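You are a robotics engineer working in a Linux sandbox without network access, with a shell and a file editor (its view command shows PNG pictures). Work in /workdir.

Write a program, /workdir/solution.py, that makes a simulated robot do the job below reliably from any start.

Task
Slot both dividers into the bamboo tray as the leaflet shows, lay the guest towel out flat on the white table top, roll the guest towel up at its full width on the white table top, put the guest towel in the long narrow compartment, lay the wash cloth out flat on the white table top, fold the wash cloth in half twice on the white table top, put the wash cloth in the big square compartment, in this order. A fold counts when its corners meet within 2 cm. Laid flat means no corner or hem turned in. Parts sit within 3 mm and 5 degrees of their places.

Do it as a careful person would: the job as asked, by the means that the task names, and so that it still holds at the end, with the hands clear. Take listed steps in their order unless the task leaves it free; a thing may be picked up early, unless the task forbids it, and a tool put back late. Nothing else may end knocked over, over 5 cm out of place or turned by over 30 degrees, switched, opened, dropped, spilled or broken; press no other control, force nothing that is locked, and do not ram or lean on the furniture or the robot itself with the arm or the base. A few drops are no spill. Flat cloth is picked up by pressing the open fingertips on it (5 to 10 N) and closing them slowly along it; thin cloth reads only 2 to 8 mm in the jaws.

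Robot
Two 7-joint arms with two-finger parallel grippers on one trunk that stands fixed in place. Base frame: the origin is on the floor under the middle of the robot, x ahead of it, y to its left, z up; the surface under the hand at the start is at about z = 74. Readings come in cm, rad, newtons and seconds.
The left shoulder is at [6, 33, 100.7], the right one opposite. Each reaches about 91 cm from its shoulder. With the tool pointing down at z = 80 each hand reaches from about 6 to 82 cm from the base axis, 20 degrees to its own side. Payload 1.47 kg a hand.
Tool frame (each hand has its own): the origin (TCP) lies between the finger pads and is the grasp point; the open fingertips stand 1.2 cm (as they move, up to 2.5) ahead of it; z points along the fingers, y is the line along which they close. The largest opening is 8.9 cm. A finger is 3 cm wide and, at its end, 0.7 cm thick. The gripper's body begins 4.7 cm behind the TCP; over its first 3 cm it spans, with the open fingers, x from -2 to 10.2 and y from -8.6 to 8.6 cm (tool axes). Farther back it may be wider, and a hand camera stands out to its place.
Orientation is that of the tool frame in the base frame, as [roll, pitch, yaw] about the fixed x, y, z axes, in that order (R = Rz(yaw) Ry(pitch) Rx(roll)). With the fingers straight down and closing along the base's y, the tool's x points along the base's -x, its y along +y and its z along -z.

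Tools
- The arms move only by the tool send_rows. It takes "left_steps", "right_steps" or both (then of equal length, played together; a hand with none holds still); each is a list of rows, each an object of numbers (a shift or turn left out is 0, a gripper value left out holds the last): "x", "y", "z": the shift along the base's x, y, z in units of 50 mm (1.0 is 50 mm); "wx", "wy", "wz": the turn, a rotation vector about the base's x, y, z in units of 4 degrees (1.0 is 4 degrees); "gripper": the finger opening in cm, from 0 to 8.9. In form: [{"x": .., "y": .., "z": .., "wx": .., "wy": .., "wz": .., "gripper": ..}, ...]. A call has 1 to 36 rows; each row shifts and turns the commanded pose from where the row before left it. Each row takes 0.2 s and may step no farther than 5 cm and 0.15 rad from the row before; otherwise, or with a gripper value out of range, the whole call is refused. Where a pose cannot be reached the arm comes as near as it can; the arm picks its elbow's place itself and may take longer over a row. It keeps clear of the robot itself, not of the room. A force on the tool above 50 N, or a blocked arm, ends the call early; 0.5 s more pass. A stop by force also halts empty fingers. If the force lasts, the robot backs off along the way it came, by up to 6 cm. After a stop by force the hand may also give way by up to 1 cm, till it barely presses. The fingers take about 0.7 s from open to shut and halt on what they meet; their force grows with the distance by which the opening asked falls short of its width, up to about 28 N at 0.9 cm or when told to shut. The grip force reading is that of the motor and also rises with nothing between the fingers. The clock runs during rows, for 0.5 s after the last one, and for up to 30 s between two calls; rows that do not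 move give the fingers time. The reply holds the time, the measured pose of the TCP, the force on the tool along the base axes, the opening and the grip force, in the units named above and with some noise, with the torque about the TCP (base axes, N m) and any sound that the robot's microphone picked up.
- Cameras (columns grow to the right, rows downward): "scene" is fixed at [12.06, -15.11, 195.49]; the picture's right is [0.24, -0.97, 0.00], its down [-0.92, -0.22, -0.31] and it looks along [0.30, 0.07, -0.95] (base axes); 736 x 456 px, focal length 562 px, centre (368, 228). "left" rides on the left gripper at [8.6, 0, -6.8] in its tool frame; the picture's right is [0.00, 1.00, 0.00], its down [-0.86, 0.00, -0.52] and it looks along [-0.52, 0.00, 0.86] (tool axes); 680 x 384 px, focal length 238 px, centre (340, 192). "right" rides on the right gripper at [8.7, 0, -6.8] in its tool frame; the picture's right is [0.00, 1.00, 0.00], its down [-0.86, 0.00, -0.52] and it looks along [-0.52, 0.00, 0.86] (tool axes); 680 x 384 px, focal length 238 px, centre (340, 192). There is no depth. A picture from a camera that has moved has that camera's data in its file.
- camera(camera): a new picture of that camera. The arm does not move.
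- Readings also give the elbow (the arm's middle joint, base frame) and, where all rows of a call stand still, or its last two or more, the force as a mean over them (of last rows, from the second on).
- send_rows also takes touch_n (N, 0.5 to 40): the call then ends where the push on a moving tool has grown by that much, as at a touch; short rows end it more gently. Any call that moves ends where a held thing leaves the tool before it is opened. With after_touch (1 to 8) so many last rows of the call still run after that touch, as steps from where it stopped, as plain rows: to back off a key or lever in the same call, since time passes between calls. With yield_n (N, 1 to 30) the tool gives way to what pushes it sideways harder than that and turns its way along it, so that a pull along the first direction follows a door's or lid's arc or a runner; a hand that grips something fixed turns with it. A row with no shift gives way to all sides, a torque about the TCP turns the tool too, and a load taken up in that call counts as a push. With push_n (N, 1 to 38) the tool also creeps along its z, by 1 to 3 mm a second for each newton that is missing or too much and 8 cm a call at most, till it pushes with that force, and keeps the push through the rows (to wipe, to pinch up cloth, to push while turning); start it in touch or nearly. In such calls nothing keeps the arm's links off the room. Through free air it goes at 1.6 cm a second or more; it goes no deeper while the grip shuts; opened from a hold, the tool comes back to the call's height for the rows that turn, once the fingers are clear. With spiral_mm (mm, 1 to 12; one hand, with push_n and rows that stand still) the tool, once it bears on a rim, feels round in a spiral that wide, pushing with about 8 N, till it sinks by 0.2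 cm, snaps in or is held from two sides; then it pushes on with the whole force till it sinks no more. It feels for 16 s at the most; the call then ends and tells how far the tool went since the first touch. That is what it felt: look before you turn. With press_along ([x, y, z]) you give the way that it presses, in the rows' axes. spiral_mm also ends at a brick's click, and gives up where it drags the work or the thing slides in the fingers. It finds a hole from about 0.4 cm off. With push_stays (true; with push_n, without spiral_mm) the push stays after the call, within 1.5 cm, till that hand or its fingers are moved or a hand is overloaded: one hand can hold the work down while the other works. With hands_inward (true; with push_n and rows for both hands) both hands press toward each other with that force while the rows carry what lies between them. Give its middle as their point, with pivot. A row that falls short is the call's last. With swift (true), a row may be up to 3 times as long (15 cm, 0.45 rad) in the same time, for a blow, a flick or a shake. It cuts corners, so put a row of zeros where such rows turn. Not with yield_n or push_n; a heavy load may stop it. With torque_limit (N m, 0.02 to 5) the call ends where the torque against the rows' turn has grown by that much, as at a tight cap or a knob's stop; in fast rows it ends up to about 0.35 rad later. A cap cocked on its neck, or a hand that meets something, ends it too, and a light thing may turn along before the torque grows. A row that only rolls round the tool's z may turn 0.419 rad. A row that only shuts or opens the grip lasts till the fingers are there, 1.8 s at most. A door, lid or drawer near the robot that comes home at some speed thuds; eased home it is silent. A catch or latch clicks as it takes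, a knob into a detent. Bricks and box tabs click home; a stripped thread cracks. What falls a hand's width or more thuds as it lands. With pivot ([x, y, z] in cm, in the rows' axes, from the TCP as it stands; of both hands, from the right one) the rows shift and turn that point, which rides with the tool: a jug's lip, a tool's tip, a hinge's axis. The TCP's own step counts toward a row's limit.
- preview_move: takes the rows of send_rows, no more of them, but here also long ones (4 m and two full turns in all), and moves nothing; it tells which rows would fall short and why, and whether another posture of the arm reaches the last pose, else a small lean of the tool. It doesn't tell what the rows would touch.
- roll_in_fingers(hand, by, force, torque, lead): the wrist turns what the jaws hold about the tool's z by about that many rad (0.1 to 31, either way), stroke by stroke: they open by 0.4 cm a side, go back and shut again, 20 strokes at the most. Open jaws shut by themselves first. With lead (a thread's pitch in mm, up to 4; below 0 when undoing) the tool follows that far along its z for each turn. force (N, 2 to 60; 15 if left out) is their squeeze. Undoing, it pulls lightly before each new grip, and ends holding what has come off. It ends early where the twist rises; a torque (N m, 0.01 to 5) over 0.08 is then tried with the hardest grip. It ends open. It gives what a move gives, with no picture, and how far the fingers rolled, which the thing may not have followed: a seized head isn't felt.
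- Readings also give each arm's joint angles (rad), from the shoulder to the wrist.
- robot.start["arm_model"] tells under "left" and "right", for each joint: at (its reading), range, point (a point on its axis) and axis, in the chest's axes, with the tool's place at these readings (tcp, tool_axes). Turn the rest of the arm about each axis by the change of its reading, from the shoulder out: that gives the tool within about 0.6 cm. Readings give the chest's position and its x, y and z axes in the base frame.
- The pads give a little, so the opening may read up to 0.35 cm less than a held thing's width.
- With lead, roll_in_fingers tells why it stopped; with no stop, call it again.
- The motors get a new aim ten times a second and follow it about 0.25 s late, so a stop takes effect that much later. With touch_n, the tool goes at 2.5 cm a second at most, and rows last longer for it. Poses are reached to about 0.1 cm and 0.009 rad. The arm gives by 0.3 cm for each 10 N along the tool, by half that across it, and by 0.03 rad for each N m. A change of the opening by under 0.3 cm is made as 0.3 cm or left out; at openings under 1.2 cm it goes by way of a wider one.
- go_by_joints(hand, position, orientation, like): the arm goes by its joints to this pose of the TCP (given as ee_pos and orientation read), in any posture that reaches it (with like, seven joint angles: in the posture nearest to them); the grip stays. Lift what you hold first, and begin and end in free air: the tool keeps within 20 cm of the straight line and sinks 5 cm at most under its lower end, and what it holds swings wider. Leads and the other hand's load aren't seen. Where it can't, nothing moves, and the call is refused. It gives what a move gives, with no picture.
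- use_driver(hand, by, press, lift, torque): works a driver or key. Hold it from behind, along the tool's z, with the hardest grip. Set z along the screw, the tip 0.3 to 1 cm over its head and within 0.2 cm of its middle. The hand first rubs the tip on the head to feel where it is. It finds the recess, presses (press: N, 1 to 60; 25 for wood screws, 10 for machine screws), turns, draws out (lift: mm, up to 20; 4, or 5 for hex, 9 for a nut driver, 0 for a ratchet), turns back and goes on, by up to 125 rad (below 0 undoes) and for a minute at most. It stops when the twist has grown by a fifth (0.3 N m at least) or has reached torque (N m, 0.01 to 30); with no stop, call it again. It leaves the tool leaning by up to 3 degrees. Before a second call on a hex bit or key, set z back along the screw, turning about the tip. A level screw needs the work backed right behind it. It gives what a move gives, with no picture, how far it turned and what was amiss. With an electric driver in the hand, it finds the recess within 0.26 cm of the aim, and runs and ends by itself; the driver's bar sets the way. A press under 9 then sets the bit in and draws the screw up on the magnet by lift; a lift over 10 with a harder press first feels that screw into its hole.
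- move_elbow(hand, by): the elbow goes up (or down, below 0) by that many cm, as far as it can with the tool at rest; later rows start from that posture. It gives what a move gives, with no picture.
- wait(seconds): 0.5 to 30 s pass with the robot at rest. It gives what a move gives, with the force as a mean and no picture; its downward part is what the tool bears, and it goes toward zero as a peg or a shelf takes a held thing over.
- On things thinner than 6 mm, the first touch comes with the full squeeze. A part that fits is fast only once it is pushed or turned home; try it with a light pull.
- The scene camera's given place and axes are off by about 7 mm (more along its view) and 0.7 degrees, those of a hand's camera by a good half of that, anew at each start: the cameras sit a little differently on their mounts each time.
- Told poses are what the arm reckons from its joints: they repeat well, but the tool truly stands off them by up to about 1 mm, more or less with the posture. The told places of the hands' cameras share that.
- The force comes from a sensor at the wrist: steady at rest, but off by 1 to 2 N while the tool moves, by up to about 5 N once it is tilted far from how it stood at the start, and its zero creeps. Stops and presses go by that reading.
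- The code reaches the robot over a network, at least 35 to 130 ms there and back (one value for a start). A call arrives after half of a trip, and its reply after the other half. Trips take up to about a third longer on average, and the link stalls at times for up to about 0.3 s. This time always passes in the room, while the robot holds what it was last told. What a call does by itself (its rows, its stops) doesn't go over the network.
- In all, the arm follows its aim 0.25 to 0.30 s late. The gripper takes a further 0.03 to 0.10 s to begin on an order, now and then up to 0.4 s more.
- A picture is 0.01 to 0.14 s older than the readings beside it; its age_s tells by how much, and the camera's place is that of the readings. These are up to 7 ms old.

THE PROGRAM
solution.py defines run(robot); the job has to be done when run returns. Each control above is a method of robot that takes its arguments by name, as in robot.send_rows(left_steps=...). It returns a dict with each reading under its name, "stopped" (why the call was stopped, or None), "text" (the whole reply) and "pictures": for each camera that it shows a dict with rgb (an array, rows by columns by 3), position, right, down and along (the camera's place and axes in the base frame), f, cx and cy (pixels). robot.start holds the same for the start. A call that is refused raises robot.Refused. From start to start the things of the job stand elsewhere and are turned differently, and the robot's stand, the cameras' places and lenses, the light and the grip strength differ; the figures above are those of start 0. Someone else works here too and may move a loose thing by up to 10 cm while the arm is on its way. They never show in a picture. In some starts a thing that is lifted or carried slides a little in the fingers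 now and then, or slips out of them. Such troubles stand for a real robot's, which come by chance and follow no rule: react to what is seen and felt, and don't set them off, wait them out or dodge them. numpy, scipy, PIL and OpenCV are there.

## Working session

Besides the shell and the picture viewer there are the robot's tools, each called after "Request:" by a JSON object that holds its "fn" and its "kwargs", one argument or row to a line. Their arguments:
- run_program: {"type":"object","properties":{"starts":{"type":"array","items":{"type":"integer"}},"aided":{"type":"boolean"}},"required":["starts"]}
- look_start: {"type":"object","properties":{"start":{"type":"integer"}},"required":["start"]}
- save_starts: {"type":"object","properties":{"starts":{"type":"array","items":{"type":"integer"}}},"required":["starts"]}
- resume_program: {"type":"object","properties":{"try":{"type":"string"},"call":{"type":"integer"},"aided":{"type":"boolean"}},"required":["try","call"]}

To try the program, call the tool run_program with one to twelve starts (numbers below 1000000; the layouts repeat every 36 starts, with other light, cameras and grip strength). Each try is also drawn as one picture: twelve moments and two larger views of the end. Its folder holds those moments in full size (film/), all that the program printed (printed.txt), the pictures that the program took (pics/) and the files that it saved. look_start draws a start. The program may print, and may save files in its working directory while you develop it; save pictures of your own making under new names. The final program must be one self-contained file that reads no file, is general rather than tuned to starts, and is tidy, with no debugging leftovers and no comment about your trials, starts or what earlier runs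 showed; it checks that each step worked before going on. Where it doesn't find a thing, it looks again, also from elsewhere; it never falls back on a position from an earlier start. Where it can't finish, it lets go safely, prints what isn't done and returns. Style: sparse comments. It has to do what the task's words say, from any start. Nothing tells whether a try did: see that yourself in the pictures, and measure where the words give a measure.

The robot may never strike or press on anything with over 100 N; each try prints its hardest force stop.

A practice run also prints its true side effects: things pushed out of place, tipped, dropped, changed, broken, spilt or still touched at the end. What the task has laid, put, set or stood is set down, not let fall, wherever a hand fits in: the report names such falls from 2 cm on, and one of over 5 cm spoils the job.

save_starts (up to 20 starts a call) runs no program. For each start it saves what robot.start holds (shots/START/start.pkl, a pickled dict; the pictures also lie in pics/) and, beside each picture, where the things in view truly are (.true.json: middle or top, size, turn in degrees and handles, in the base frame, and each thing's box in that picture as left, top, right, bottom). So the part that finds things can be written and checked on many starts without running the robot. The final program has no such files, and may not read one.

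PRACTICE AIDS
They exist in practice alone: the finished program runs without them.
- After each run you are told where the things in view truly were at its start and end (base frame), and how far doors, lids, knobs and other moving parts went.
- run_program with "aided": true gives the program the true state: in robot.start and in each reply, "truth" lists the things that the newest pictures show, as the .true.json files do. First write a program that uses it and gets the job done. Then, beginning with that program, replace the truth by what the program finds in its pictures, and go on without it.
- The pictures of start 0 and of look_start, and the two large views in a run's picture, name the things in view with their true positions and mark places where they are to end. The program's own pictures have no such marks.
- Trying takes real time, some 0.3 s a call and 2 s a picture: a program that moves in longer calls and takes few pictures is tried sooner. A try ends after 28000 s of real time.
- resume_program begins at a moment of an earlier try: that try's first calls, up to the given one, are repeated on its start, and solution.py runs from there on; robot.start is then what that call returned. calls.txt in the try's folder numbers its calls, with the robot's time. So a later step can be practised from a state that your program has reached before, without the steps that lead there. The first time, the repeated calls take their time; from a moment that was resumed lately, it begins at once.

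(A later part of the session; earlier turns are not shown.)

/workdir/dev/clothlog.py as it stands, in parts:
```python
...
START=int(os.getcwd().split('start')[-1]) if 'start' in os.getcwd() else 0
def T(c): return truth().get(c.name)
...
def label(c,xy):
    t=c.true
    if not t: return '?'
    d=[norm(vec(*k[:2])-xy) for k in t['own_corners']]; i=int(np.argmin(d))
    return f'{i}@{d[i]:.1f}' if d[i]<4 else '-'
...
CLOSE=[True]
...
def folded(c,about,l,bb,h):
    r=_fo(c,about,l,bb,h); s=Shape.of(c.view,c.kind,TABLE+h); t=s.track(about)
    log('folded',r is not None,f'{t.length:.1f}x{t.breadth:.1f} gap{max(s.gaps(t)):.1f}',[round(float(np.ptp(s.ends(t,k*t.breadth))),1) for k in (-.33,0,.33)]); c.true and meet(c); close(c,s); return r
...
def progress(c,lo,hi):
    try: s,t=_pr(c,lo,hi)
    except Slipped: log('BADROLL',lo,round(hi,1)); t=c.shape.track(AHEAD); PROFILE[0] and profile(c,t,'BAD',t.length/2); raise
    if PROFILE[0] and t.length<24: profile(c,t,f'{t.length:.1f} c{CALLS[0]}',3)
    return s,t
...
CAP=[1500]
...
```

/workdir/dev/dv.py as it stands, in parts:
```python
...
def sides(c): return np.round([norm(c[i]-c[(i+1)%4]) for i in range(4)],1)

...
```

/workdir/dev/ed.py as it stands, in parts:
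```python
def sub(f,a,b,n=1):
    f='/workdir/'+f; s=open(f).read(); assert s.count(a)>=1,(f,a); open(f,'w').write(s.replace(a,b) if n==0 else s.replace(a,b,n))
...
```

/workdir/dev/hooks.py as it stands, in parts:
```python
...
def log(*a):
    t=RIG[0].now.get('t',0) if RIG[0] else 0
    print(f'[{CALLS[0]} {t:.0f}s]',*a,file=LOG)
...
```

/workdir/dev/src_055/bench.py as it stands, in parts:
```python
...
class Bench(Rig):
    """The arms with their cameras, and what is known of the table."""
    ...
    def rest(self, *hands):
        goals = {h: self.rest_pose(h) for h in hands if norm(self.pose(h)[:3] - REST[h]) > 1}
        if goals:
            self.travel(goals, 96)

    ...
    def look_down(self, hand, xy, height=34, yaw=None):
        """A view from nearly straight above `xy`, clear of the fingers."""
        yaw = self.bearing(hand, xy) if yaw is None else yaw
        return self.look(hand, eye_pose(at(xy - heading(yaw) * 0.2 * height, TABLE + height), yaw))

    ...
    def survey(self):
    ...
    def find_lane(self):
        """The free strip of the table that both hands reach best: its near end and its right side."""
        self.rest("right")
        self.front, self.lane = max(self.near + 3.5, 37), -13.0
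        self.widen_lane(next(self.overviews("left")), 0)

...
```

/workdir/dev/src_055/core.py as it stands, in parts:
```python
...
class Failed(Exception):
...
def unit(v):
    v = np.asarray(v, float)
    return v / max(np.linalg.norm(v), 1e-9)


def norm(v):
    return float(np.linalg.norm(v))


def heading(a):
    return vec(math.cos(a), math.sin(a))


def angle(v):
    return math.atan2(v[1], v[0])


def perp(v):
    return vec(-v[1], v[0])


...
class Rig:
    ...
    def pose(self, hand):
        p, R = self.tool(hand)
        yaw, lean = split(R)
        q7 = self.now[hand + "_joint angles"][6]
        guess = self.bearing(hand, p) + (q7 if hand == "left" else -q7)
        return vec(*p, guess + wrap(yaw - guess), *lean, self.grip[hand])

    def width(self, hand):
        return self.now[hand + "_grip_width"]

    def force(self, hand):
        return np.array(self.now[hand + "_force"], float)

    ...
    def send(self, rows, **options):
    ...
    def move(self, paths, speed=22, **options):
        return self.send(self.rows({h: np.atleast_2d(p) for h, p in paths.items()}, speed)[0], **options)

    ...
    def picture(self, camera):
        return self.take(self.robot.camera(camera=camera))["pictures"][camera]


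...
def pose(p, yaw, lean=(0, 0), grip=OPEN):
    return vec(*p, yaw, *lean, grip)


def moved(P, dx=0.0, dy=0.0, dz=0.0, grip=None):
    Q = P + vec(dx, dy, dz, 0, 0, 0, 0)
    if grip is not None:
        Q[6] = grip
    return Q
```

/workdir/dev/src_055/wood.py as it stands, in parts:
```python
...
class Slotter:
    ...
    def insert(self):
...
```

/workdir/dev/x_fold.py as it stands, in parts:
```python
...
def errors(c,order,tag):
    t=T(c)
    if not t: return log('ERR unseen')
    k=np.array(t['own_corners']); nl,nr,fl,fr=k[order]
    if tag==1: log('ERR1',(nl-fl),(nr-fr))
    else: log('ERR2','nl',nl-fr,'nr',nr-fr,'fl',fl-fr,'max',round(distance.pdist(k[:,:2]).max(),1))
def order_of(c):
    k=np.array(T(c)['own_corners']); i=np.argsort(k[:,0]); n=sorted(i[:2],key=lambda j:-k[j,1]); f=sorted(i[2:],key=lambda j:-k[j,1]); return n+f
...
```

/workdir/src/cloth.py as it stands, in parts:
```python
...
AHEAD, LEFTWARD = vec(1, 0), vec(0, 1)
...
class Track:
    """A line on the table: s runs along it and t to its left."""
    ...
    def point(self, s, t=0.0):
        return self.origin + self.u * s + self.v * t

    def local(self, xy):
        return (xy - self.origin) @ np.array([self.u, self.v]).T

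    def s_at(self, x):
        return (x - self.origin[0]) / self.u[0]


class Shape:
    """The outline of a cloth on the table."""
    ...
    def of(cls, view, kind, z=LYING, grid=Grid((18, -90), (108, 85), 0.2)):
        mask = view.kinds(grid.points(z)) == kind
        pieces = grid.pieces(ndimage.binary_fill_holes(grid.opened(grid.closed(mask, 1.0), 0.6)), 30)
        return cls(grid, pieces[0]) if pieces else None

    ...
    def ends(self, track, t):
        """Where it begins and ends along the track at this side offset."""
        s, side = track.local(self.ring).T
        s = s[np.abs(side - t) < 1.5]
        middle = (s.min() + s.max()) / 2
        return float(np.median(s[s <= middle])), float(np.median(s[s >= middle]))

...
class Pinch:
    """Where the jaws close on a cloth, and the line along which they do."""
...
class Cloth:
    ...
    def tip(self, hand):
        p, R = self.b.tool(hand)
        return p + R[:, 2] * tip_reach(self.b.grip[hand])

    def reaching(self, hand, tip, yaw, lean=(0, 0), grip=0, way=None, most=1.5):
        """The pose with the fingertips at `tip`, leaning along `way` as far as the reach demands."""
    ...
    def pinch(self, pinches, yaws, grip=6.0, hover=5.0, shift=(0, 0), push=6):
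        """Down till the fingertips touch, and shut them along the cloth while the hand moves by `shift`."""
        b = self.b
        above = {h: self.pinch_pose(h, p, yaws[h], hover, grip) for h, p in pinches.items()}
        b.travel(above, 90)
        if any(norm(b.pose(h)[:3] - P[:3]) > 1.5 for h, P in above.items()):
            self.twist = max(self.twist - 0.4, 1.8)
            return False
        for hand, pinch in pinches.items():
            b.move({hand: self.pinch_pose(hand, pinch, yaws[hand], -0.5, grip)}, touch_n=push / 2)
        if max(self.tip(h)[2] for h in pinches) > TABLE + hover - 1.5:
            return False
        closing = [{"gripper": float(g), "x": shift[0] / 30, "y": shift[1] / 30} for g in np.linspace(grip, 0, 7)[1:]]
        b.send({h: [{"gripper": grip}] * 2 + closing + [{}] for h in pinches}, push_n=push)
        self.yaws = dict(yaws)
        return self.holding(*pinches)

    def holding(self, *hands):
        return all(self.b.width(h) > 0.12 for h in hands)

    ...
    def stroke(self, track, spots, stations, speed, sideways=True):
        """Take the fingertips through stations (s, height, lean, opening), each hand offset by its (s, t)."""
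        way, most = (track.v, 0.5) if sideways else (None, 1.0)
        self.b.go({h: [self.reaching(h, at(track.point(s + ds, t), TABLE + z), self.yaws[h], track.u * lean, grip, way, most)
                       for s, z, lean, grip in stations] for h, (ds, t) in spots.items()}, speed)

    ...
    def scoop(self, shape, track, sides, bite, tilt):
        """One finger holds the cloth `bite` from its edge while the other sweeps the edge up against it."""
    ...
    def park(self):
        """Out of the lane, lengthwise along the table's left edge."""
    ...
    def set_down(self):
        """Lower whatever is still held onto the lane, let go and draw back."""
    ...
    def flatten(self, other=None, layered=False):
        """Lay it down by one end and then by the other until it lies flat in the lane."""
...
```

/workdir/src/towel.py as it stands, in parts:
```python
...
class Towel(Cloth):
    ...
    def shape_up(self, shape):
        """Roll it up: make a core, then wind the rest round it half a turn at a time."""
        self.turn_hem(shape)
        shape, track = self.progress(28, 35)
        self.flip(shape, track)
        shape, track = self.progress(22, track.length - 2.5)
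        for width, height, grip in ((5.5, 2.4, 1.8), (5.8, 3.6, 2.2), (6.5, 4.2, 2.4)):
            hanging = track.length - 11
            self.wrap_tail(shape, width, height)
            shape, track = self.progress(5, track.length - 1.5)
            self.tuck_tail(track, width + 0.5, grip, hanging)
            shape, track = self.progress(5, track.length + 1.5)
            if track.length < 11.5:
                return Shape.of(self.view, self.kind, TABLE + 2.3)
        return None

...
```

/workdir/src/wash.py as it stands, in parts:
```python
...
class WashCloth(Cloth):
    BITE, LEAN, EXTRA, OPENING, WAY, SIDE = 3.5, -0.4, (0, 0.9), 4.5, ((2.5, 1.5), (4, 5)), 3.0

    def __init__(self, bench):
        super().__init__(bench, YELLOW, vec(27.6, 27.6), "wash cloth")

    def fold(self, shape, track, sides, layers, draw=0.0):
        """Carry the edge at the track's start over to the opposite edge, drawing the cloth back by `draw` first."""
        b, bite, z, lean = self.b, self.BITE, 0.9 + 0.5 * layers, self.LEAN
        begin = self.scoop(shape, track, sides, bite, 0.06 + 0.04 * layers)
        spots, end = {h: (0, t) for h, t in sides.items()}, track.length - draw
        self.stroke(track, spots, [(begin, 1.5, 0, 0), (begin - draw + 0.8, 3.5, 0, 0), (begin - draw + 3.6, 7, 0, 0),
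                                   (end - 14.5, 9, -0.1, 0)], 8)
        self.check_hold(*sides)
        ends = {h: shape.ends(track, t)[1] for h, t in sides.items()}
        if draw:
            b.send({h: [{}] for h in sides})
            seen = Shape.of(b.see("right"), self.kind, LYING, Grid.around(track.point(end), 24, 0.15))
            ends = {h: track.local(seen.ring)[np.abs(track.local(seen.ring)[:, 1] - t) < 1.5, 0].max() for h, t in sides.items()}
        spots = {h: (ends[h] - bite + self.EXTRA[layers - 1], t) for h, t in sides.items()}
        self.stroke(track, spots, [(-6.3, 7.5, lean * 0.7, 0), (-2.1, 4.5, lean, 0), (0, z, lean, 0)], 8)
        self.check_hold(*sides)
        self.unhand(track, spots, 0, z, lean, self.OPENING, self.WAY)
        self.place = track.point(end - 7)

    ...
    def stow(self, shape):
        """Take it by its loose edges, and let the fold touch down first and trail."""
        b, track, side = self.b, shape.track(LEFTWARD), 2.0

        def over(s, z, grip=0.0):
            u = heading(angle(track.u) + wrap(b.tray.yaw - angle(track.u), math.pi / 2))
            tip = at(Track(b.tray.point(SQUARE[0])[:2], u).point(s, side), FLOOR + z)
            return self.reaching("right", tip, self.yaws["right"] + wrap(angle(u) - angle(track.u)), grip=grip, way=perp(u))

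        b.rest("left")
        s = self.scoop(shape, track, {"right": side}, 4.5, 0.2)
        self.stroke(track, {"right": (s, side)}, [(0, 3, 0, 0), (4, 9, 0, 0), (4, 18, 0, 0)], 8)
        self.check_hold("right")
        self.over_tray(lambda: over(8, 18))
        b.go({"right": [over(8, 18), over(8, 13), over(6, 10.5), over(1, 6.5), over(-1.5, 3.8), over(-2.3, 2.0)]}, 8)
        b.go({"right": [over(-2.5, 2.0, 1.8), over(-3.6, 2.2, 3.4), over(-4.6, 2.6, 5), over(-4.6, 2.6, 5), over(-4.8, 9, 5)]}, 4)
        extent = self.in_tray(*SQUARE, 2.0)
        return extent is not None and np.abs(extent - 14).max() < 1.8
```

View /workdir/dev/b.png

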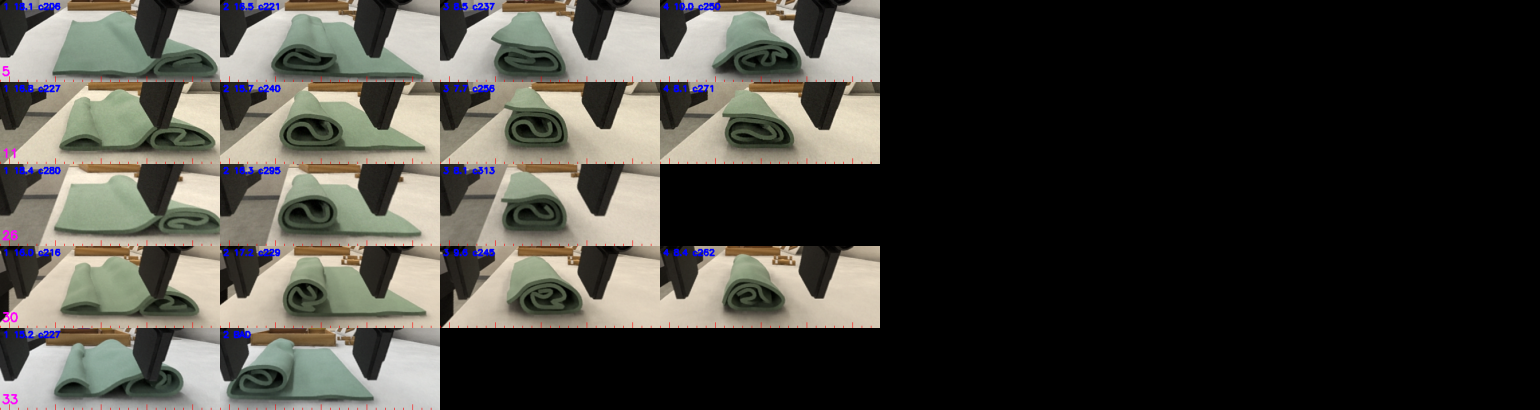

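View /workdir/dev/a.png

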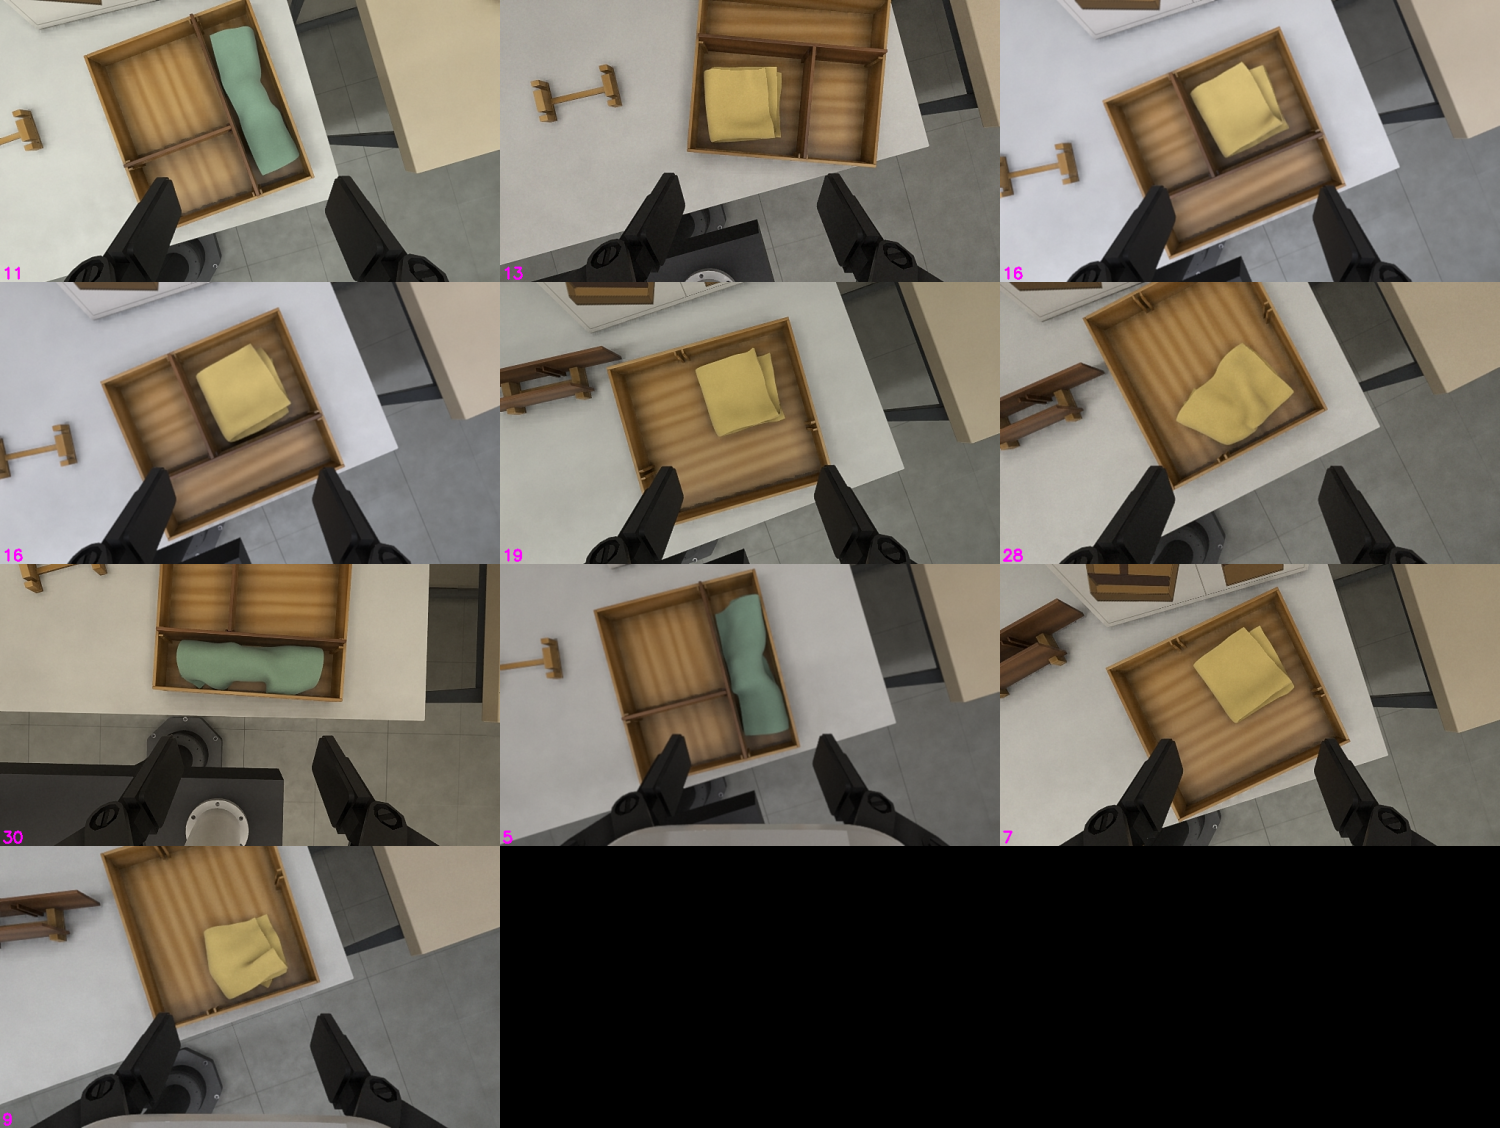

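```bash
cd /workdir && cp -r src dev/src_059 && python3 - <<'E'
import sys; sys.path.insert(0,'dev')
from ed import *
sub('src/towel.py','self.progress(5, track.length + 1.5)','self.progress(5, track.length + 3.5)')
sub('src/cloth.py','''        b.send({h: [{"gripper": grip}] * 2 + closing + [{}] for h in pinches}, push_n=push)
        self.yaws = dict(yaws)
        return self.holding(*pinches)''','''        stop = b.send({h: [{"gripper": grip}] * 2 + closing + [{}] for h in pinches}, push_n=push)
        self.yaws = dict(yaws)
        return self.holding(*pinches) and "force" not in (stop or "")''')
sub('src/wash.py','3.5, -0.4, (0, 0.9), 4.5, ((2.5, 1.5), (4, 5)), 3.0','3.5, -0.4, (0, 0.9), 4.5, ((2.5, 1.5), (4, 5)), 4.2\n    SKEW = 0.9')
sub('src/wash.py','spots = {h: (ends[h] - bite + self.EXTRA[layers - 1], t) for h, t in sides.items()}','spots = {h: (ends[h] - bite + self.EXTRA[layers - 1], t - self.SKEW * (layers == 1)) for h, t in sides.items()}')
sub('src/wash.py','shape.track(LEFTWARD), 2.0','shape.track(LEFTWARD), -3.0')
E
cat > dev/x_pad.py <<'E'
from clothlog import *
from x_fold import order_of, errors, wood
CLOSE[0]=False
K=[0]
H='right'
def measure(c,o,tag,close=True):
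    b=c.b; K[0]+=1
    v=b.look_down(H,c.place,27,0.9); t=T(c); sh=Shape.of(v,c.kind,TABLE+1.3); c.view=v; c.shape=sh; c.place=sh.middle
    tr=sh.track(LEFTWARD); k=np.array(t['own_corners'])[o]; nl,nr,fl,fr=k
    stack=np.array([fr,nr,nl,fl]); loc=tr.local(stack[:,:2]); loc[:,1]+=tr.breadth/2
    mx=distance.pdist(k[:,:2]).max()
    log('M',K[0],tag,'max %.1f'%mx,'s',loc[:,0].round(1),'t',loc[:,1].round(1),'z',(stack[:,2]-74).round(1),'%.1fx%.1f %.0fd'%(tr.length,tr.breadth,math.degrees(angle(tr.u))-90),t['top_z'])
    d=dict(top=v.pic,true=t,stack=stack,white=b.white[H],mount=b.mount[H],tag=tag,max=mx)
    if close and mx<7:
        out=unit(-tr.u-tr.v); corner=tr.point(0,-tr.breadth/2); yaw=b.yaw(H,corner,angle(out))
        b.go({H:c.reaching(H,at(corner+out*.5,TABLE+8),yaw,grip=OPEN)}); b.send({H:[{}]}); d['close']=b.picture(H)
        im=d['close']['rgb'][30:330,170:510].copy(); cv2.putText(im,f'{K[0]} {tag} {mx:.1f}',(4,18),0,.65,(0,0,255),2); Image.fromarray(im).save(f'm{K[0]:02d}.png')
    pickle.dump(d,open(f'm{K[0]:02d}.pkl','wb'))
    return sh,tr,stack,mx
def shot(c,tag):
    c.b.send({H:[{}]}); im=c.b.picture(H)['rgb'][84:384,170:510].copy(); cv2.putText(im,f'{tag} {c.b.width(H):.2f}',(4,18),0,.65,(255,0,0),2); Image.fromarray(im).save(f'm{K[0]:02d}x.png')
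def drag(c,tr,stack,h):
    b=c.b; goal=stack[:3,:2].mean(0); d=goal-stack[3,:2]
    p=stack[3,:2]+tr.u*2.5+tr.v*2.5; yaw=b.yaw(H,p,angle(perp(d)),math.pi)
    R=lambda xy,z:c.reaching(H,at(xy,TABLE+z),yaw)
    b.go({H:R(p,6)}); b.go({H:[R(p,h),R(p,h)]},8); f0=b.force(H); b.go({H:[R(p+d,h),R(p+d,h)]},4); f1=b.force(H); b.go({H:R(p+d,6)},10)
    log('DRAG',h,(d@np.array([tr.u,tr.v]).T).round(1),f0,f1)
def ridge(c,sh,tr,across,off=(0,0),grip=8.5,push=8):
    b=c.b; xy=sh.middle+tr.u*off[0]+tr.v*off[1]; yaw=b.yaw(H,xy,angle(perp(across)),math.pi); p=Pinch(xy,perp(heading(yaw)))
    c.pinch({H:p},{H:yaw},grip,6,push=push); w=b.width(H); z=c.tip(H)[2]-TABLE
    R=lambda xy,z,g=0:c.reaching(H,at(xy,TABLE+z),yaw,grip=g,way=heading(yaw))
    b.go({H:[R(xy,3),R(xy,13)]},8); shot(c,'ridge'); goal=xy+np.clip(c.spot-sh.middle,-4,4)
    b.go({H:[R(goal,13),R(goal,z+1)]},8); b.move({H:R(goal,z-1)},touch_n=3)
    b.send({H:[{"gripper":float(g)} for g in np.linspace(w,grip,8)[1:]]+[{}]},push_n=c.OPENPUSH)
    b.go({H:moved(b.pose(H),dz=6)},10); c.place=sh.middle+goal-xy; log('RIDGE w',w,'z',round(z,2))
def edge(c,sh,about,side,bite=4.5,tilt=.2):
    b=c.b; track=sh.track(about); s=c.scoop(sh,track,{H:side},bite,tilt); w=b.width(H)
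    c.stroke(track,{H:(s,side)},[(0,3,0,0),(4,9,0,0),(4,16,0,0)],8); shot(c,'edge')
    tr=Track(sh.middle+np.clip(c.spot-sh.middle,-4,4),track.u); k=bite-4.5
    over=lambda s,z,g=0.:c.reaching(H,at(tr.point(s+k,side),TABLE+z),c.yaws[H],grip=g,way=tr.v)
    b.go({H:[over(8,16),over(8,13-k),over(6,10.5-k),over(1,6.5),over(-1.5,3.8),over(-2.3,2.0)]},8)
    b.go({H:[over(-2.5,2.0,1.8),over(-3.6,2.2,3.4),over(-4.6,2.6,5),over(-4.6,2.6,5),over(-4.8,9,5)]},4); c.place=tr.origin; log('EDGE w',w)
VAR={'Ru':lambda c,sh,tr:ridge(c,sh,tr,tr.u),
     'Rv':lambda c,sh,tr:ridge(c,sh,tr,tr.v),
     'Rd':lambda c,sh,tr:ridge(c,sh,tr,unit(tr.u-tr.v)),
     'Rv6':lambda c,sh,tr:ridge(c,sh,tr,tr.v,(0,0),6.5,10),
     'E4':lambda c,sh,tr:edge(c,sh,tr.u,-4),
     'E1':lambda c,sh,tr:edge(c,sh,tr.u,-1.5),
     'H':lambda c,sh,tr:edge(c,sh,tr.v,2),
     'F':lambda c,sh,tr:edge(c,sh,-tr.u,0),
     'G':lambda c,sh,tr:edge(c,sh,-tr.v,0)}
def experiment(robot,names,heights,openpush=3,**kw):
    b=Bench(robot); t=Towel(b); c=WashCloth(b); c.OPENPUSH=openpush
    for k,v in kw.items(): setattr(c,k,v)
    b.survey(); b.find_lane(); t.park(); i=j=0
    for n in range(5):
        sh=c.flatten(t,n>0); o=order_of(c)
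        try:
            track=sh.track(AHEAD); c.fold(sh,track,{"left":10.5,"right":-10.5},1,max(track.length-track.s_at(max(b.near+17.5,51)),.5))
            c.folded(AHEAD,13.7,27.6,.7); errors(c,o,1); sh=Shape.of(c.view,c.kind,TABLE+.7)
            b.rest('right'); c.fold(sh,sh.track(-LEFTWARD),{"left":c.SIDE},2); b.rest('left'); c.spot=c.place+vec(2,0)
            sh,tr,stack,mx=measure(c,o,'fold')
            while mx<6:
                if b.now['t']>CAP[0]: raise Failed('cap')
                if norm(stack[3,:2]-stack[:3,:2].mean(0))>1.2:
                    h=heights[j%len(heights)]; j+=1; drag(c,tr,stack,h); sh,tr,stack,mx=measure(c,o,f'drag{h}')
                    if mx>4.5: break
                v=names[i%len(names)]; i+=1; VAR[v](c,sh,tr); sh,tr,stack,mx=measure(c,o,v)
        except (Slipped,Blocked) as e: log('EXC',str(e)[:60]); c.set_down()
E
cat > solution.py <<'E'
import sys; sys.path[:0]=['/workdir/dev']
import clothlog
from clothlog import START,CAP,log,Failed
CAP[0]=620
A,B,C=[1.5,1.1,1.9],[1.1,1.9,1.5],[1.9,1.5,1.1]
V={7:(['Ru','Rv','Rd'],A),9:(['Rv','Rd','Ru'],B),19:(['Rd','Ru','Rv'],C),28:(['Rv6','Rd','E4'],A,1.5),
   43:(['E4','E1','H'],B),45:(['E1','H','E4'],C),55:(['H','E4','E1'],A),64:(['F','G','Rv'],B),
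   79:(['G','F','Ru'],C),81:(['Rv','Ru','F'],A,6),91:(['Ru','Rv6','G'],B,1.5),100:(['E4','Rd','H'],C,6)}
def run(robot):
    import x_pad
    try: x_pad.experiment(robot,*V[START])
    except Failed as e: log('FAILED',e)
E
cd /tmp && python3 -c "
import sys; sys.path[:0]=['/workdir/dev']; import x_pad"
```

```text
(no output)
```

Request:
{"fn": "run_program", "kwargs": {
  "starts": [7,9,19,28,43,45,55,64,79,81,91,100],
  "aided": true
}}

```text
start 7: the program ran to its end; ended at 636 s after 301 calls; force stops 0; side effects: none; picture: runs/060_start7/film.png
truly, at the start (base frame, cm): bamboo tray middle [53.9, -57.3, 76.2], turned 7.0 degrees; long divider middle [76.7, -18.9, 76.9], turned -79.0 degrees; short divider middle [72.2, -19.8, 76.9], turned -79.0 degrees; guest towel middle [47.7, 20.4, 76.2], its own corners [[37.2, 15.5, 74.5], [48.0, 10.8, 76.4], [61.0, 11.6, 74.5], [39.0, 22.7, 78.4]], 27% lying open; white table top top [69.0, -15.0, 74.0], turned -90.0 degrees; long narrow compartment top [43.9, -58.6, 74.6], turned 7.0 degrees; wash cloth middle [74.8, 13.0, 76.0], its own corners [[84.2, 3.5, 74.3], [76.3, 14.9, 74.3], [73.2, 24.1, 74.3], [67.2, 5.9, 74.8]], 31% lying open; big square compartment top [59.7, -63.1, 74.6], turned 7.0 degrees
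truly, at the end (base frame, cm): bamboo tray middle [53.9, -57.3, 76.2], turned 7.0 degrees; long divider middle [76.7, -18.9, 76.9], turned -79.0 degrees; short divider middle [72.2, -19.8, 76.9], turned -79.0 degrees; guest towel middle [79.9, 44.1, 75.9], its own corners [[70.9, 33.8, 74.6], [81.2, 34.7, 76.5], [91.3, 35.9, 74.6], [71.2, 48.8, 78.0]], 30% lying open; white table top top [69.0, -15.0, 74.0], turned -90.0 degrees; long narrow compartment top [43.9, -58.6, 74.6], turned 7.0 degrees; wash cloth middle [47.9, 5.9, 75.9], its own corners [[50.5, -2.4, 75.3], [50.4, -2.3, 75.9], [51.3, -1.0, 76.0], [49.9, -1.5, 74.3]], 24% lying open; big square compartment top [59.7, -63.1, 74.6], turned 7.0 degrees; divider rack middle [74.8, -20.0, 74.9], turned -79.0 degrees

start 9: the program ran to its end; ended at 647 s after 287 calls; force stops 0; side effects: none; picture: runs/060_start9/film.png
truly, at the start (base frame, cm): bamboo tray middle [58.7, -56.5, 76.2], turned -92.0 degrees; long divider middle [73.7, -20.2, 76.9], turned -103.0 degrees; short divider middle [69.2, -19.2, 76.9], turned -103.0 degrees; guest towel middle [51.4, 25.8, 76.2], its own corners [[40.2, 21.6, 74.5], [55.9, 18.2, 76.0], [64.3, 16.1, 74.5], [43.3, 29.0, 78.9]], 28% lying open; white table top top [74.0, -10.0, 74.0], turned -90.0 degrees; long narrow compartment top [59.0, -46.5, 74.6], turned -92.0 degrees; wash cloth middle [78.6, 20.5, 76.1], its own corners [[87.7, 11.1, 74.3], [80.4, 22.7, 74.3], [78.5, 30.2, 74.9], [71.7, 14.7, 74.8]], 28% lying open; big square compartment top [52.0, -61.4, 74.6], turned -92.0 degrees; divider rack middle [71.5, -20.4, 74.9], turned -103.0 degrees
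truly, at the end (base frame, cm): bamboo tray middle [58.7, -56.5, 76.2], turned -92.0 degrees; long divider middle [73.7, -20.2, 76.9], turned -103.0 degrees; short divider middle [69.2, -19.2, 76.9], turned -103.0 degrees; guest towel middle [78.3, 48.3, 75.9], its own corners [[76.0, 34.2, 74.6], [86.3, 45.2, 77.1], [92.4, 44.6, 74.3], [70.1, 46.4, 79.2]], 31% lying open; white table top top [74.0, -10.0, 74.0], turned -90.0 degrees; long narrow compartment top [59.0, -46.5, 74.6], turned -92.0 degrees; wash cloth middle [52.6, 5.7, 75.9], its own corners [[59.6, 0.7, 74.3], [59.3, 0.7, 76.1], [59.1, -0.3, 75.7], [59.6, -0.3, 74.8]], 23% lying open; big square compartment top [52.0, -61.4, 74.6], turned -92.0 degrees; divider rack middle [71.5, -20.4, 74.9], turned -103.0 degrees

start 19: the program ran to its end; ended at 628 s after 259 calls; force stops 0; side effects: none; picture: runs/060_start19/film.png
truly, at the start (base frame, cm): bamboo tray middle [45.9, -53.0, 76.2], turned -4.0 degrees; long divider middle [67.1, -22.0, 76.9], turned -97.0 degrees; short divider middle [62.6, -21.4, 76.9], turned -97.0 degrees; guest towel middle [36.2, 20.9, 76.1], its own corners [[25.5, 16.3, 74.5], [40.0, 11.2, 76.9], [49.0, 11.9, 74.7], [27.7, 23.6, 78.4]], 29% lying open; white table top top [59.0, -15.0, 74.0], turned -90.0 degrees; long narrow compartment top [35.8, -52.3, 74.6], turned -4.0 degrees; wash cloth middle [64.7, 12.8, 76.0], its own corners [[72.7, 2.0, 74.3], [67.0, 14.9, 74.2], [65.6, 23.3, 74.6], [55.3, 7.7, 74.8]], 30% lying open; big square compartment top [50.4, -59.9, 74.6], turned -4.0 degrees
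truly, at the end (base frame, cm): bamboo tray middle [45.9, -53.0, 76.2], turned -4.0 degrees; long divider middle [67.1, -22.0, 76.9], turned -97.0 degrees; short divider middle [62.6, -21.4, 76.9], turned -97.0 degrees; guest towel middle [72.9, 44.3, 75.9], its own corners [[68.3, 31.3, 74.6], [79.6, 36.3, 77.0], [86.3, 38.5, 74.8], [63.9, 43.3, 78.2]], 32% lying open; white table top top [59.0, -15.0, 74.0], turned -90.0 degrees; long narrow compartment top [35.8, -52.3, 74.6], turned -4.0 degrees; wash cloth middle [46.5, 3.0, 75.2], its own corners [[53.6, -2.7, 75.3], [53.5, -1.4, 76.0], [53.9, -1.8, 74.3], [53.6, -3.1, 74.6]], 27% lying open; big square compartment top [50.4, -59.9, 74.6], turned -4.0 degrees; divider rack middle [64.9, -22.5, 74.9], turned -97.0 degrees

start 28: the program ran to its end; ended at 622 s after 282 calls; force stops 0; side effects: none; picture: runs/060_start28/film.png
truly, at the start (base frame, cm): bamboo tray middle [59.2, -64.4, 76.2], turned -89.0 degrees; long divider middle [68.7, -29.4, 76.9], turned -93.0 degrees; short divider middle [64.1, -29.1, 76.9], turned -93.0 degrees; guest towel middle [47.0, 15.9, 76.1], its own corners [[36.2, 11.0, 74.5], [50.2, 5.6, 77.1], [59.4, 7.1, 74.7], [40.1, 19.5, 76.4]], 28% lying open; white table top top [69.0, -20.0, 74.0], turned -90.0 degrees; long narrow compartment top [59.0, -54.4, 74.6], turned -89.0 degrees; wash cloth middle [76.2, 13.7, 75.9], its own corners [[86.8, 5.0, 74.3], [77.9, 16.0, 74.2], [74.1, 24.6, 74.3], [68.1, 5.5, 74.8]], 33% lying open; big square compartment top [52.8, -69.6, 74.6], turned -89.0 degrees
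truly, at the end (base frame, cm): bamboo tray middle [59.2, -64.4, 76.2], turned -89.0 degrees; long divider middle [68.7, -29.4, 76.9], turned -93.0 degrees; short divider middle [64.1, -29.1, 76.9], turned -93.0 degrees; guest towel middle [76.4, 38.7, 75.6], its own corners [[57.3, 33.3, 74.5], [82.6, 27.0, 74.5], [88.6, 31.4, 74.7], [69.6, 40.0, 76.8]], 43% lying open; white table top top [69.0, -20.0, 74.0], turned -90.0 degrees; long narrow compartment top [59.0, -54.4, 74.6], turned -89.0 degrees; wash cloth middle [48.3, -3.9, 75.7], its own corners [[53.1, -7.8, 74.3], [56.6, -8.5, 74.3], [55.5, -9.1, 75.6], [53.6, -9.1, 77.4]], 25% lying open; big square compartment top [52.8, -69.6, 74.6], turned -89.0 degrees; divider rack middle [66.5, -30.0, 74.9], turned -93.0 degrees

start 43: the program ran to its end; ended at 628 s after 269 calls; force stops 0; side effects: none; picture: runs/060_start43/film.png
truly, at the start (base frame, cm): bamboo tray middle [53.9, -57.3, 76.2], turned 7.0 degrees; long divider middle [76.7, -18.9, 76.9], turned -79.0 degrees; short divider middle [72.2, -19.8, 76.9], turned -79.0 degrees; guest towel middle [47.7, 20.3, 76.2], its own corners [[37.2, 15.5, 74.5], [48.0, 10.8, 76.4], [61.0, 11.5, 74.5], [39.0, 22.7, 78.4]], 27% lying open; white table top top [69.0, -15.0, 74.0], turned -90.0 degrees; long narrow compartment top [43.9, -58.6, 74.6], turned 7.0 degrees; wash cloth middle [74.8, 13.0, 76.0], its own corners [[84.2, 3.5, 74.3], [76.3, 14.9, 74.3], [73.2, 24.1, 74.3], [67.2, 5.9, 74.8]], 31% lying open; big square compartment top [59.7, -63.1, 74.6], turned 7.0 degrees
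truly, at the end (base frame, cm): bamboo tray middle [53.9, -57.3, 76.2], turned 7.0 degrees; long divider middle [76.7, -18.9, 76.9], turned -79.0 degrees; short divider middle [72.2, -19.8, 76.9], turned -79.0 degrees; guest towel middle [79.9, 43.8, 75.8], its own corners [[70.3, 31.7, 74.5], [84.5, 33.0, 75.5], [92.6, 37.3, 74.6], [70.7, 46.4, 78.2]], 34% lying open; white table top top [69.0, -15.0, 74.0], turned -90.0 degrees; long narrow compartment top [43.9, -58.6, 74.6], turned 7.0 degrees; wash cloth middle [48.9, 12.0, 75.3], its own corners [[55.5, 5.6, 74.3], [52.8, 3.4, 74.3], [52.2, 3.2, 74.8], [53.3, 4.8, 76.3]], 30% lying open; big square compartment top [59.7, -63.1, 74.6], turned 7.0 degrees; divider rack middle [74.8, -20.0, 74.9], turned -79.0 degrees

start 45: the program ran to its end; ended at 626 s after 274 calls; force stops 0; side effects: none; picture: runs/060_start45/film.png
truly, at the start (base frame, cm): bamboo tray middle [58.7, -56.5, 76.2], turned -92.0 degrees; long divider middle [73.7, -20.2, 76.9], turned -103.0 degrees; short divider middle [69.2, -19.2, 76.9], turned -103.0 degrees; guest towel middle [51.4, 25.8, 76.2], its own corners [[40.2, 21.6, 74.5], [55.9, 18.2, 76.0], [64.3, 16.1, 74.5], [43.3, 29.0, 78.9]], 28% lying open; white table top top [74.0, -10.0, 74.0], turned -90.0 degrees; long narrow compartment top [59.0, -46.5, 74.6], turned -92.0 degrees; wash cloth middle [78.6, 20.5, 76.1], its own corners [[87.7, 11.1, 74.3], [80.4, 22.7, 74.3], [78.5, 30.2, 74.9], [71.7, 14.7, 74.8]], 28% lying open; big square compartment top [52.0, -61.4, 74.6], turned -92.0 degrees
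truly, at the end (base frame, cm): bamboo tray middle [58.7, -56.5, 76.2], turned -92.0 degrees; long divider middle [73.7, -20.2, 76.9], turned -103.0 degrees; short divider middle [69.2, -19.2, 76.9], turned -103.0 degrees; guest towel middle [78.6, 48.1, 75.9], its own corners [[68.4, 37.7, 74.6], [82.8, 39.9, 77.4], [88.7, 38.5, 74.6], [70.6, 52.9, 78.3]], 31% lying open; white table top top [74.0, -10.0, 74.0], turned -90.0 degrees; long narrow compartment top [59.0, -46.5, 74.6], turned -92.0 degrees; wash cloth middle [51.5, 21.1, 75.5], its own corners [[45.6, 23.2, 74.3], [45.8, 28.1, 77.7], [50.4, 2.7, 74.3], [62.0, 23.9, 74.8]], 36% lying open; big square compartment top [52.0, -61.4, 74.6], turned -92.0 degrees; divider rack middle [71.5, -20.4, 74.9], turned -103.0 degrees

start 55: the program ran to its end; ended at 650 s after 271 calls; force stops 0; side effects: none; picture: runs/060_start55/film.png
truly, at the start (base frame, cm): bamboo tray middle [45.8, -53.0, 76.2], turned -4.0 degrees; long divider middle [67.1, -22.0, 76.9], turned -97.0 degrees; short divider middle [62.5, -21.4, 76.9], turned -97.0 degrees; guest towel middle [36.2, 20.9, 76.1], its own corners [[25.5, 16.3, 74.5], [40.0, 11.2, 76.9], [49.0, 11.9, 74.7], [27.7, 23.6, 78.4]], 29% lying open; white table top top [59.0, -15.0, 74.0], turned -90.0 degrees; long narrow compartment top [35.8, -52.3, 74.6], turned -4.0 degrees; wash cloth middle [64.7, 12.8, 76.0], its own corners [[72.7, 2.0, 74.3], [67.0, 14.9, 74.2], [65.6, 23.3, 74.6], [55.3, 7.7, 74.8]], 30% lying open; big square compartment top [50.4, -59.9, 74.6], turned -4.0 degrees; divider rack middle [64.9, -22.5, 74.9], turned -97.0 degrees
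truly, at the end (base frame, cm): bamboo tray middle [45.8, -53.0, 76.2], turned -4.0 degrees; long divider middle [67.1, -22.0, 76.9], turned -97.0 degrees; short divider middle [62.5, -21.4, 76.9], turned -97.0 degrees; guest towel middle [76.2, 46.4, 75.3], its own corners [[56.2, 48.0, 74.5], [78.4, 32.9, 74.5], [93.2, 40.6, 74.7], [69.0, 47.4, 76.4]], 45% lying open; white table top top [59.0, -15.0, 74.0], turned -90.0 degrees; long narrow compartment top [35.8, -52.3, 74.6], turned -4.0 degrees; wash cloth middle [47.0, 3.9, 75.6], its own corners [[53.1, -2.2, 76.8], [54.2, -0.6, 78.1], [53.9, 0.0, 75.8], [54.2, -0.8, 77.6]], 26% lying open; big square compartment top [50.4, -59.9, 74.6], turned -4.0 degrees; divider rack middle [64.9, -22.5, 74.9], turned -97.0 degrees

start 64: the program ran to its end; ended at 620 s after 249 calls; force stops 1, the hardest at 53 N; side effects: none; picture: runs/060_start64/film.png
truly, at the start (base frame, cm): bamboo tray middle [59.2, -64.5, 76.2], turned -89.0 degrees; long divider middle [68.7, -29.4, 76.9], turned -93.0 degrees; short divider middle [64.1, -29.1, 76.9], turned -93.0 degrees; guest towel middle [47.0, 15.9, 76.1], its own corners [[36.2, 11.0, 74.5], [50.2, 5.6, 77.1], [59.4, 7.1, 74.7], [40.1, 19.5, 76.4]], 28% lying open; white table top top [69.0, -20.0, 74.0], turned -90.0 degrees; long narrow compartment top [59.0, -54.4, 74.6], turned -89.0 degrees; wash cloth middle [76.2, 13.7, 75.9], its own corners [[86.8, 5.0, 74.3], [77.9, 16.0, 74.2], [74.1, 24.6, 74.3], [68.1, 5.5, 74.8]], 33% lying open; big square compartment top [52.8, -69.6, 74.6], turned -89.0 degrees; divider rack middle [66.5, -30.0, 74.9], turned -93.0 degrees
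truly, at the end (base frame, cm): bamboo tray middle [59.2, -64.5, 76.2], turned -89.0 degrees; long divider middle [68.7, -29.4, 76.9], turned -93.0 degrees; short divider middle [64.1, -29.1, 76.9], turned -93.0 degrees; guest towel middle [77.2, 39.0, 75.7], its own corners [[63.9, 27.0, 74.5], [80.8, 27.2, 74.9], [91.3, 34.4, 74.7], [69.5, 40.1, 77.6]], 36% lying open; white table top top [69.0, -20.0, 74.0], turned -90.0 degrees; long narrow compartment top [59.0, -54.4, 74.6], turned -89.0 degrees; wash cloth middle [47.0, -5.4, 75.6], its own corners [[50.7, -7.3, 74.3], [53.8, -11.2, 74.3], [54.1, -11.3, 74.8], [54.1, -10.6, 75.5]], 26% lying open; big square compartment top [52.8, -69.6, 74.6], turned -89.0 degrees; divider rack middle [66.5, -30.0, 74.9], turned -93.0 degrees

start 79: the program ran to its end; ended at 628 s after 263 calls; force stops 1, the hardest at 53 N; side effects: none; picture: runs/060_start79/film.png
truly, at the start (base frame, cm): bamboo tray middle [53.9, -57.3, 76.2], turned 7.0 degrees; long divider middle [76.7, -18.9, 76.9], turned -79.0 degrees; short divider middle [72.2, -19.8, 76.9], turned -79.0 degrees; guest towel middle [47.7, 20.3, 76.2], its own corners [[37.2, 15.5, 74.5], [48.0, 10.8, 76.4], [61.0, 11.5, 74.5], [39.0, 22.7, 78.4]], 27% lying open; white table top top [69.0, -15.0, 74.0], turned -90.0 degrees; long narrow compartment top [43.9, -58.6, 74.6], turned 7.0 degrees; wash cloth middle [74.8, 13.0, 76.0], its own corners [[84.2, 3.5, 74.3], [76.3, 14.9, 74.3], [73.2, 24.1, 74.3], [67.2, 5.9, 74.8]], 31% lying open; big square compartment top [59.7, -63.1, 74.6], turned 7.0 degrees
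truly, at the end (base frame, cm): bamboo tray middle [53.9, -57.3, 76.2], turned 7.0 degrees; long divider middle [76.7, -18.9, 76.9], turned -79.0 degrees; short divider middle [72.2, -19.8, 76.9], turned -79.0 degrees; guest towel middle [79.5, 43.9, 75.9], its own corners [[68.0, 35.9, 74.6], [76.9, 33.2, 77.5], [92.4, 35.7, 74.5], [71.9, 49.3, 77.7]], 31% lying open; white table top top [69.0, -15.0, 74.0], turned -90.0 degrees; long narrow compartment top [43.9, -58.6, 74.6], turned 7.0 degrees; wash cloth middle [46.4, 7.4, 75.3], its own corners [[52.9, 2.7, 74.3], [53.0, 0.7, 76.3], [52.2, -0.7, 74.8], [51.2, -0.3, 74.3]], 29% lying open; big square compartment top [59.7, -63.1, 74.6], turned 7.0 degrees; divider rack middle [74.8, -20.0, 74.9], turned -79.0 degrees

start 81: the program ran to its end; ended at 637 s after 300 calls; force stops 0; side effects: none; picture: runs/060_start81/film.png
truly, at the start (base frame, cm): bamboo tray middle [58.7, -56.5, 76.2], turned -92.0 degrees; long divider middle [73.7, -20.2, 76.9], turned -103.0 degrees; short divider middle [69.2, -19.1, 76.9], turned -103.0 degrees; guest towel middle [51.4, 25.8, 76.2], its own corners [[40.2, 21.6, 74.5], [55.9, 18.2, 76.0], [64.3, 16.1, 74.5], [43.3, 29.0, 78.9]], 28% lying open; white table top top [74.0, -10.0, 74.0], turned -90.0 degrees; long narrow compartment top [59.0, -46.5, 74.6], turned -92.0 degrees; wash cloth middle [78.6, 20.5, 76.1], its own corners [[87.7, 11.1, 74.3], [80.4, 22.7, 74.3], [78.5, 30.2, 74.9], [71.7, 14.7, 74.8]], 28% lying open; big square compartment top [52.1, -61.3, 74.6], turned -92.0 degrees; divider rack middle [71.5, -20.4, 74.9], turned -103.0 degrees
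truly, at the end (base frame, cm): bamboo tray middle [58.7, -56.5, 76.2], turned -92.0 degrees; long divider middle [73.7, -20.2, 76.9], turned -103.0 degrees; short divider middle [69.2, -19.1, 76.9], turned -103.0 degrees; guest towel middle [78.6, 48.0, 75.9], its own corners [[67.9, 38.1, 74.6], [82.3, 39.7, 77.3], [87.7, 37.6, 74.6], [71.1, 53.1, 78.8]], 31% lying open; white table top top [74.0, -10.0, 74.0], turned -90.0 degrees; long narrow compartment top [59.0, -46.5, 74.6], turned -92.0 degrees; wash cloth middle [65.4, 15.3, 75.2], its own corners [[59.2, 27.9, 74.4], [57.4, 11.8, 74.3], [65.0, 0.6, 74.3], [68.9, 26.0, 74.3]], 41% lying open; big square compartment top [52.1, -61.3, 74.6], turned -92.0 degrees; divider rack middle [71.5, -20.4, 74.9], turned -103.0 degrees

start 91: the program ran to its end; ended at 628 s after 284 calls; force stops 0; side effects: none; picture: runs/060_start91/film.png
truly, at the start (base frame, cm): bamboo tray middle [45.9, -53.0, 76.2], turned -4.0 degrees; long divider middle [67.1, -22.0, 76.9], turned -97.0 degrees; short divider middle [62.6, -21.4, 76.9], turned -97.0 degrees; guest towel middle [36.2, 20.9, 76.1], its own corners [[25.5, 16.3, 74.5], [40.0, 11.2, 76.9], [49.0, 11.9, 74.7], [27.7, 23.6, 78.4]], 29% lying open; white table top top [59.0, -15.0, 74.0], turned -90.0 degrees; long narrow compartment top [35.8, -52.3, 74.6], turned -4.0 degrees; wash cloth middle [64.7, 12.8, 76.0], its own corners [[72.7, 2.0, 74.3], [67.0, 14.9, 74.2], [65.6, 23.3, 74.6], [55.3, 7.7, 74.8]], 30% lying open; big square compartment top [50.4, -59.9, 74.6], turned -4.0 degrees; divider rack middle [64.9, -22.5, 74.9], turned -97.0 degrees
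truly, at the end (base frame, cm): bamboo tray middle [45.9, -53.0, 76.2], turned -4.0 degrees; long divider middle [67.1, -22.0, 76.9], turned -97.0 degrees; short divider middle [62.6, -21.4, 76.9], turned -97.0 degrees; guest towel middle [71.2, 43.9, 75.7], its own corners [[57.5, 32.9, 74.5], [75.7, 32.5, 74.4], [85.6, 38.1, 74.8], [63.9, 43.6, 78.4]], 37% lying open; white table top top [59.0, -15.0, 74.0], turned -90.0 degrees; long narrow compartment top [35.8, -52.3, 74.6], turned -4.0 degrees; wash cloth middle [45.0, 11.4, 74.6], its own corners [[51.2, 25.7, 74.3], [51.3, 24.6, 74.9], [51.0, -2.7, 74.6], [51.6, -2.2, 74.3]], 53% lying open; big square compartment top [50.4, -59.9, 74.6], turned -4.0 degrees; divider rack middle [64.9, -22.5, 74.9], turned -97.0 degrees

start 100: the program ran to its end; ended at 662 s after 294 calls; force stops 0; side effects: none; picture: runs/060_start100/film.png
truly, at the start (base frame, cm): bamboo tray middle [59.2, -64.5, 76.2], turned -89.0 degrees; long divider middle [68.7, -29.4, 76.9], turned -93.0 degrees; short divider middle [64.1, -29.1, 76.9], turned -93.0 degrees; guest towel middle [47.0, 15.9, 76.1], its own corners [[36.2, 11.0, 74.5], [50.2, 5.6, 77.1], [59.4, 7.1, 74.7], [40.1, 19.5, 76.4]], 28% lying open; white table top top [69.0, -20.0, 74.0], turned -90.0 degrees; long narrow compartment top [59.0, -54.4, 74.6], turned -89.0 degrees; wash cloth middle [76.2, 13.7, 75.9], its own corners [[86.8, 5.0, 74.3], [77.9, 16.0, 74.2], [74.1, 24.6, 74.3], [68.1, 5.5, 74.8]], 33% lying open; big square compartment top [52.8, -69.6, 74.6], turned -89.0 degrees; divider rack middle [66.5, -30.0, 74.9], turned -93.0 degrees
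truly, at the end (base frame, cm): bamboo tray middle [59.2, -64.5, 76.2], turned -89.0 degrees; long divider middle [68.7, -29.4, 76.9], turned -93.0 degrees; short divider middle [64.1, -29.1, 76.9], turned -93.0 degrees; guest towel middle [77.2, 38.8, 75.6], its own corners [[61.0, 28.2, 74.5], [86.0, 30.9, 77.0], [88.6, 31.9, 74.5], [70.1, 38.7, 76.6]], 40% lying open; white table top top [69.0, -20.0, 74.0], turned -90.0 degrees; long narrow compartment top [59.0, -54.4, 74.6], turned -89.0 degrees; wash cloth middle [54.2, 2.8, 74.4], its own corners [[37.7, 12.9, 74.3], [64.3, 18.4, 75.5], [68.7, -7.4, 74.3], [45.2, -13.7, 74.3]], 96% lying open; big square compartment top [52.8, -69.6, 74.6], turned -89.0 degrees; divider rack middle [66.5, -30.0, 74.9], turned -93.0 degrees
```

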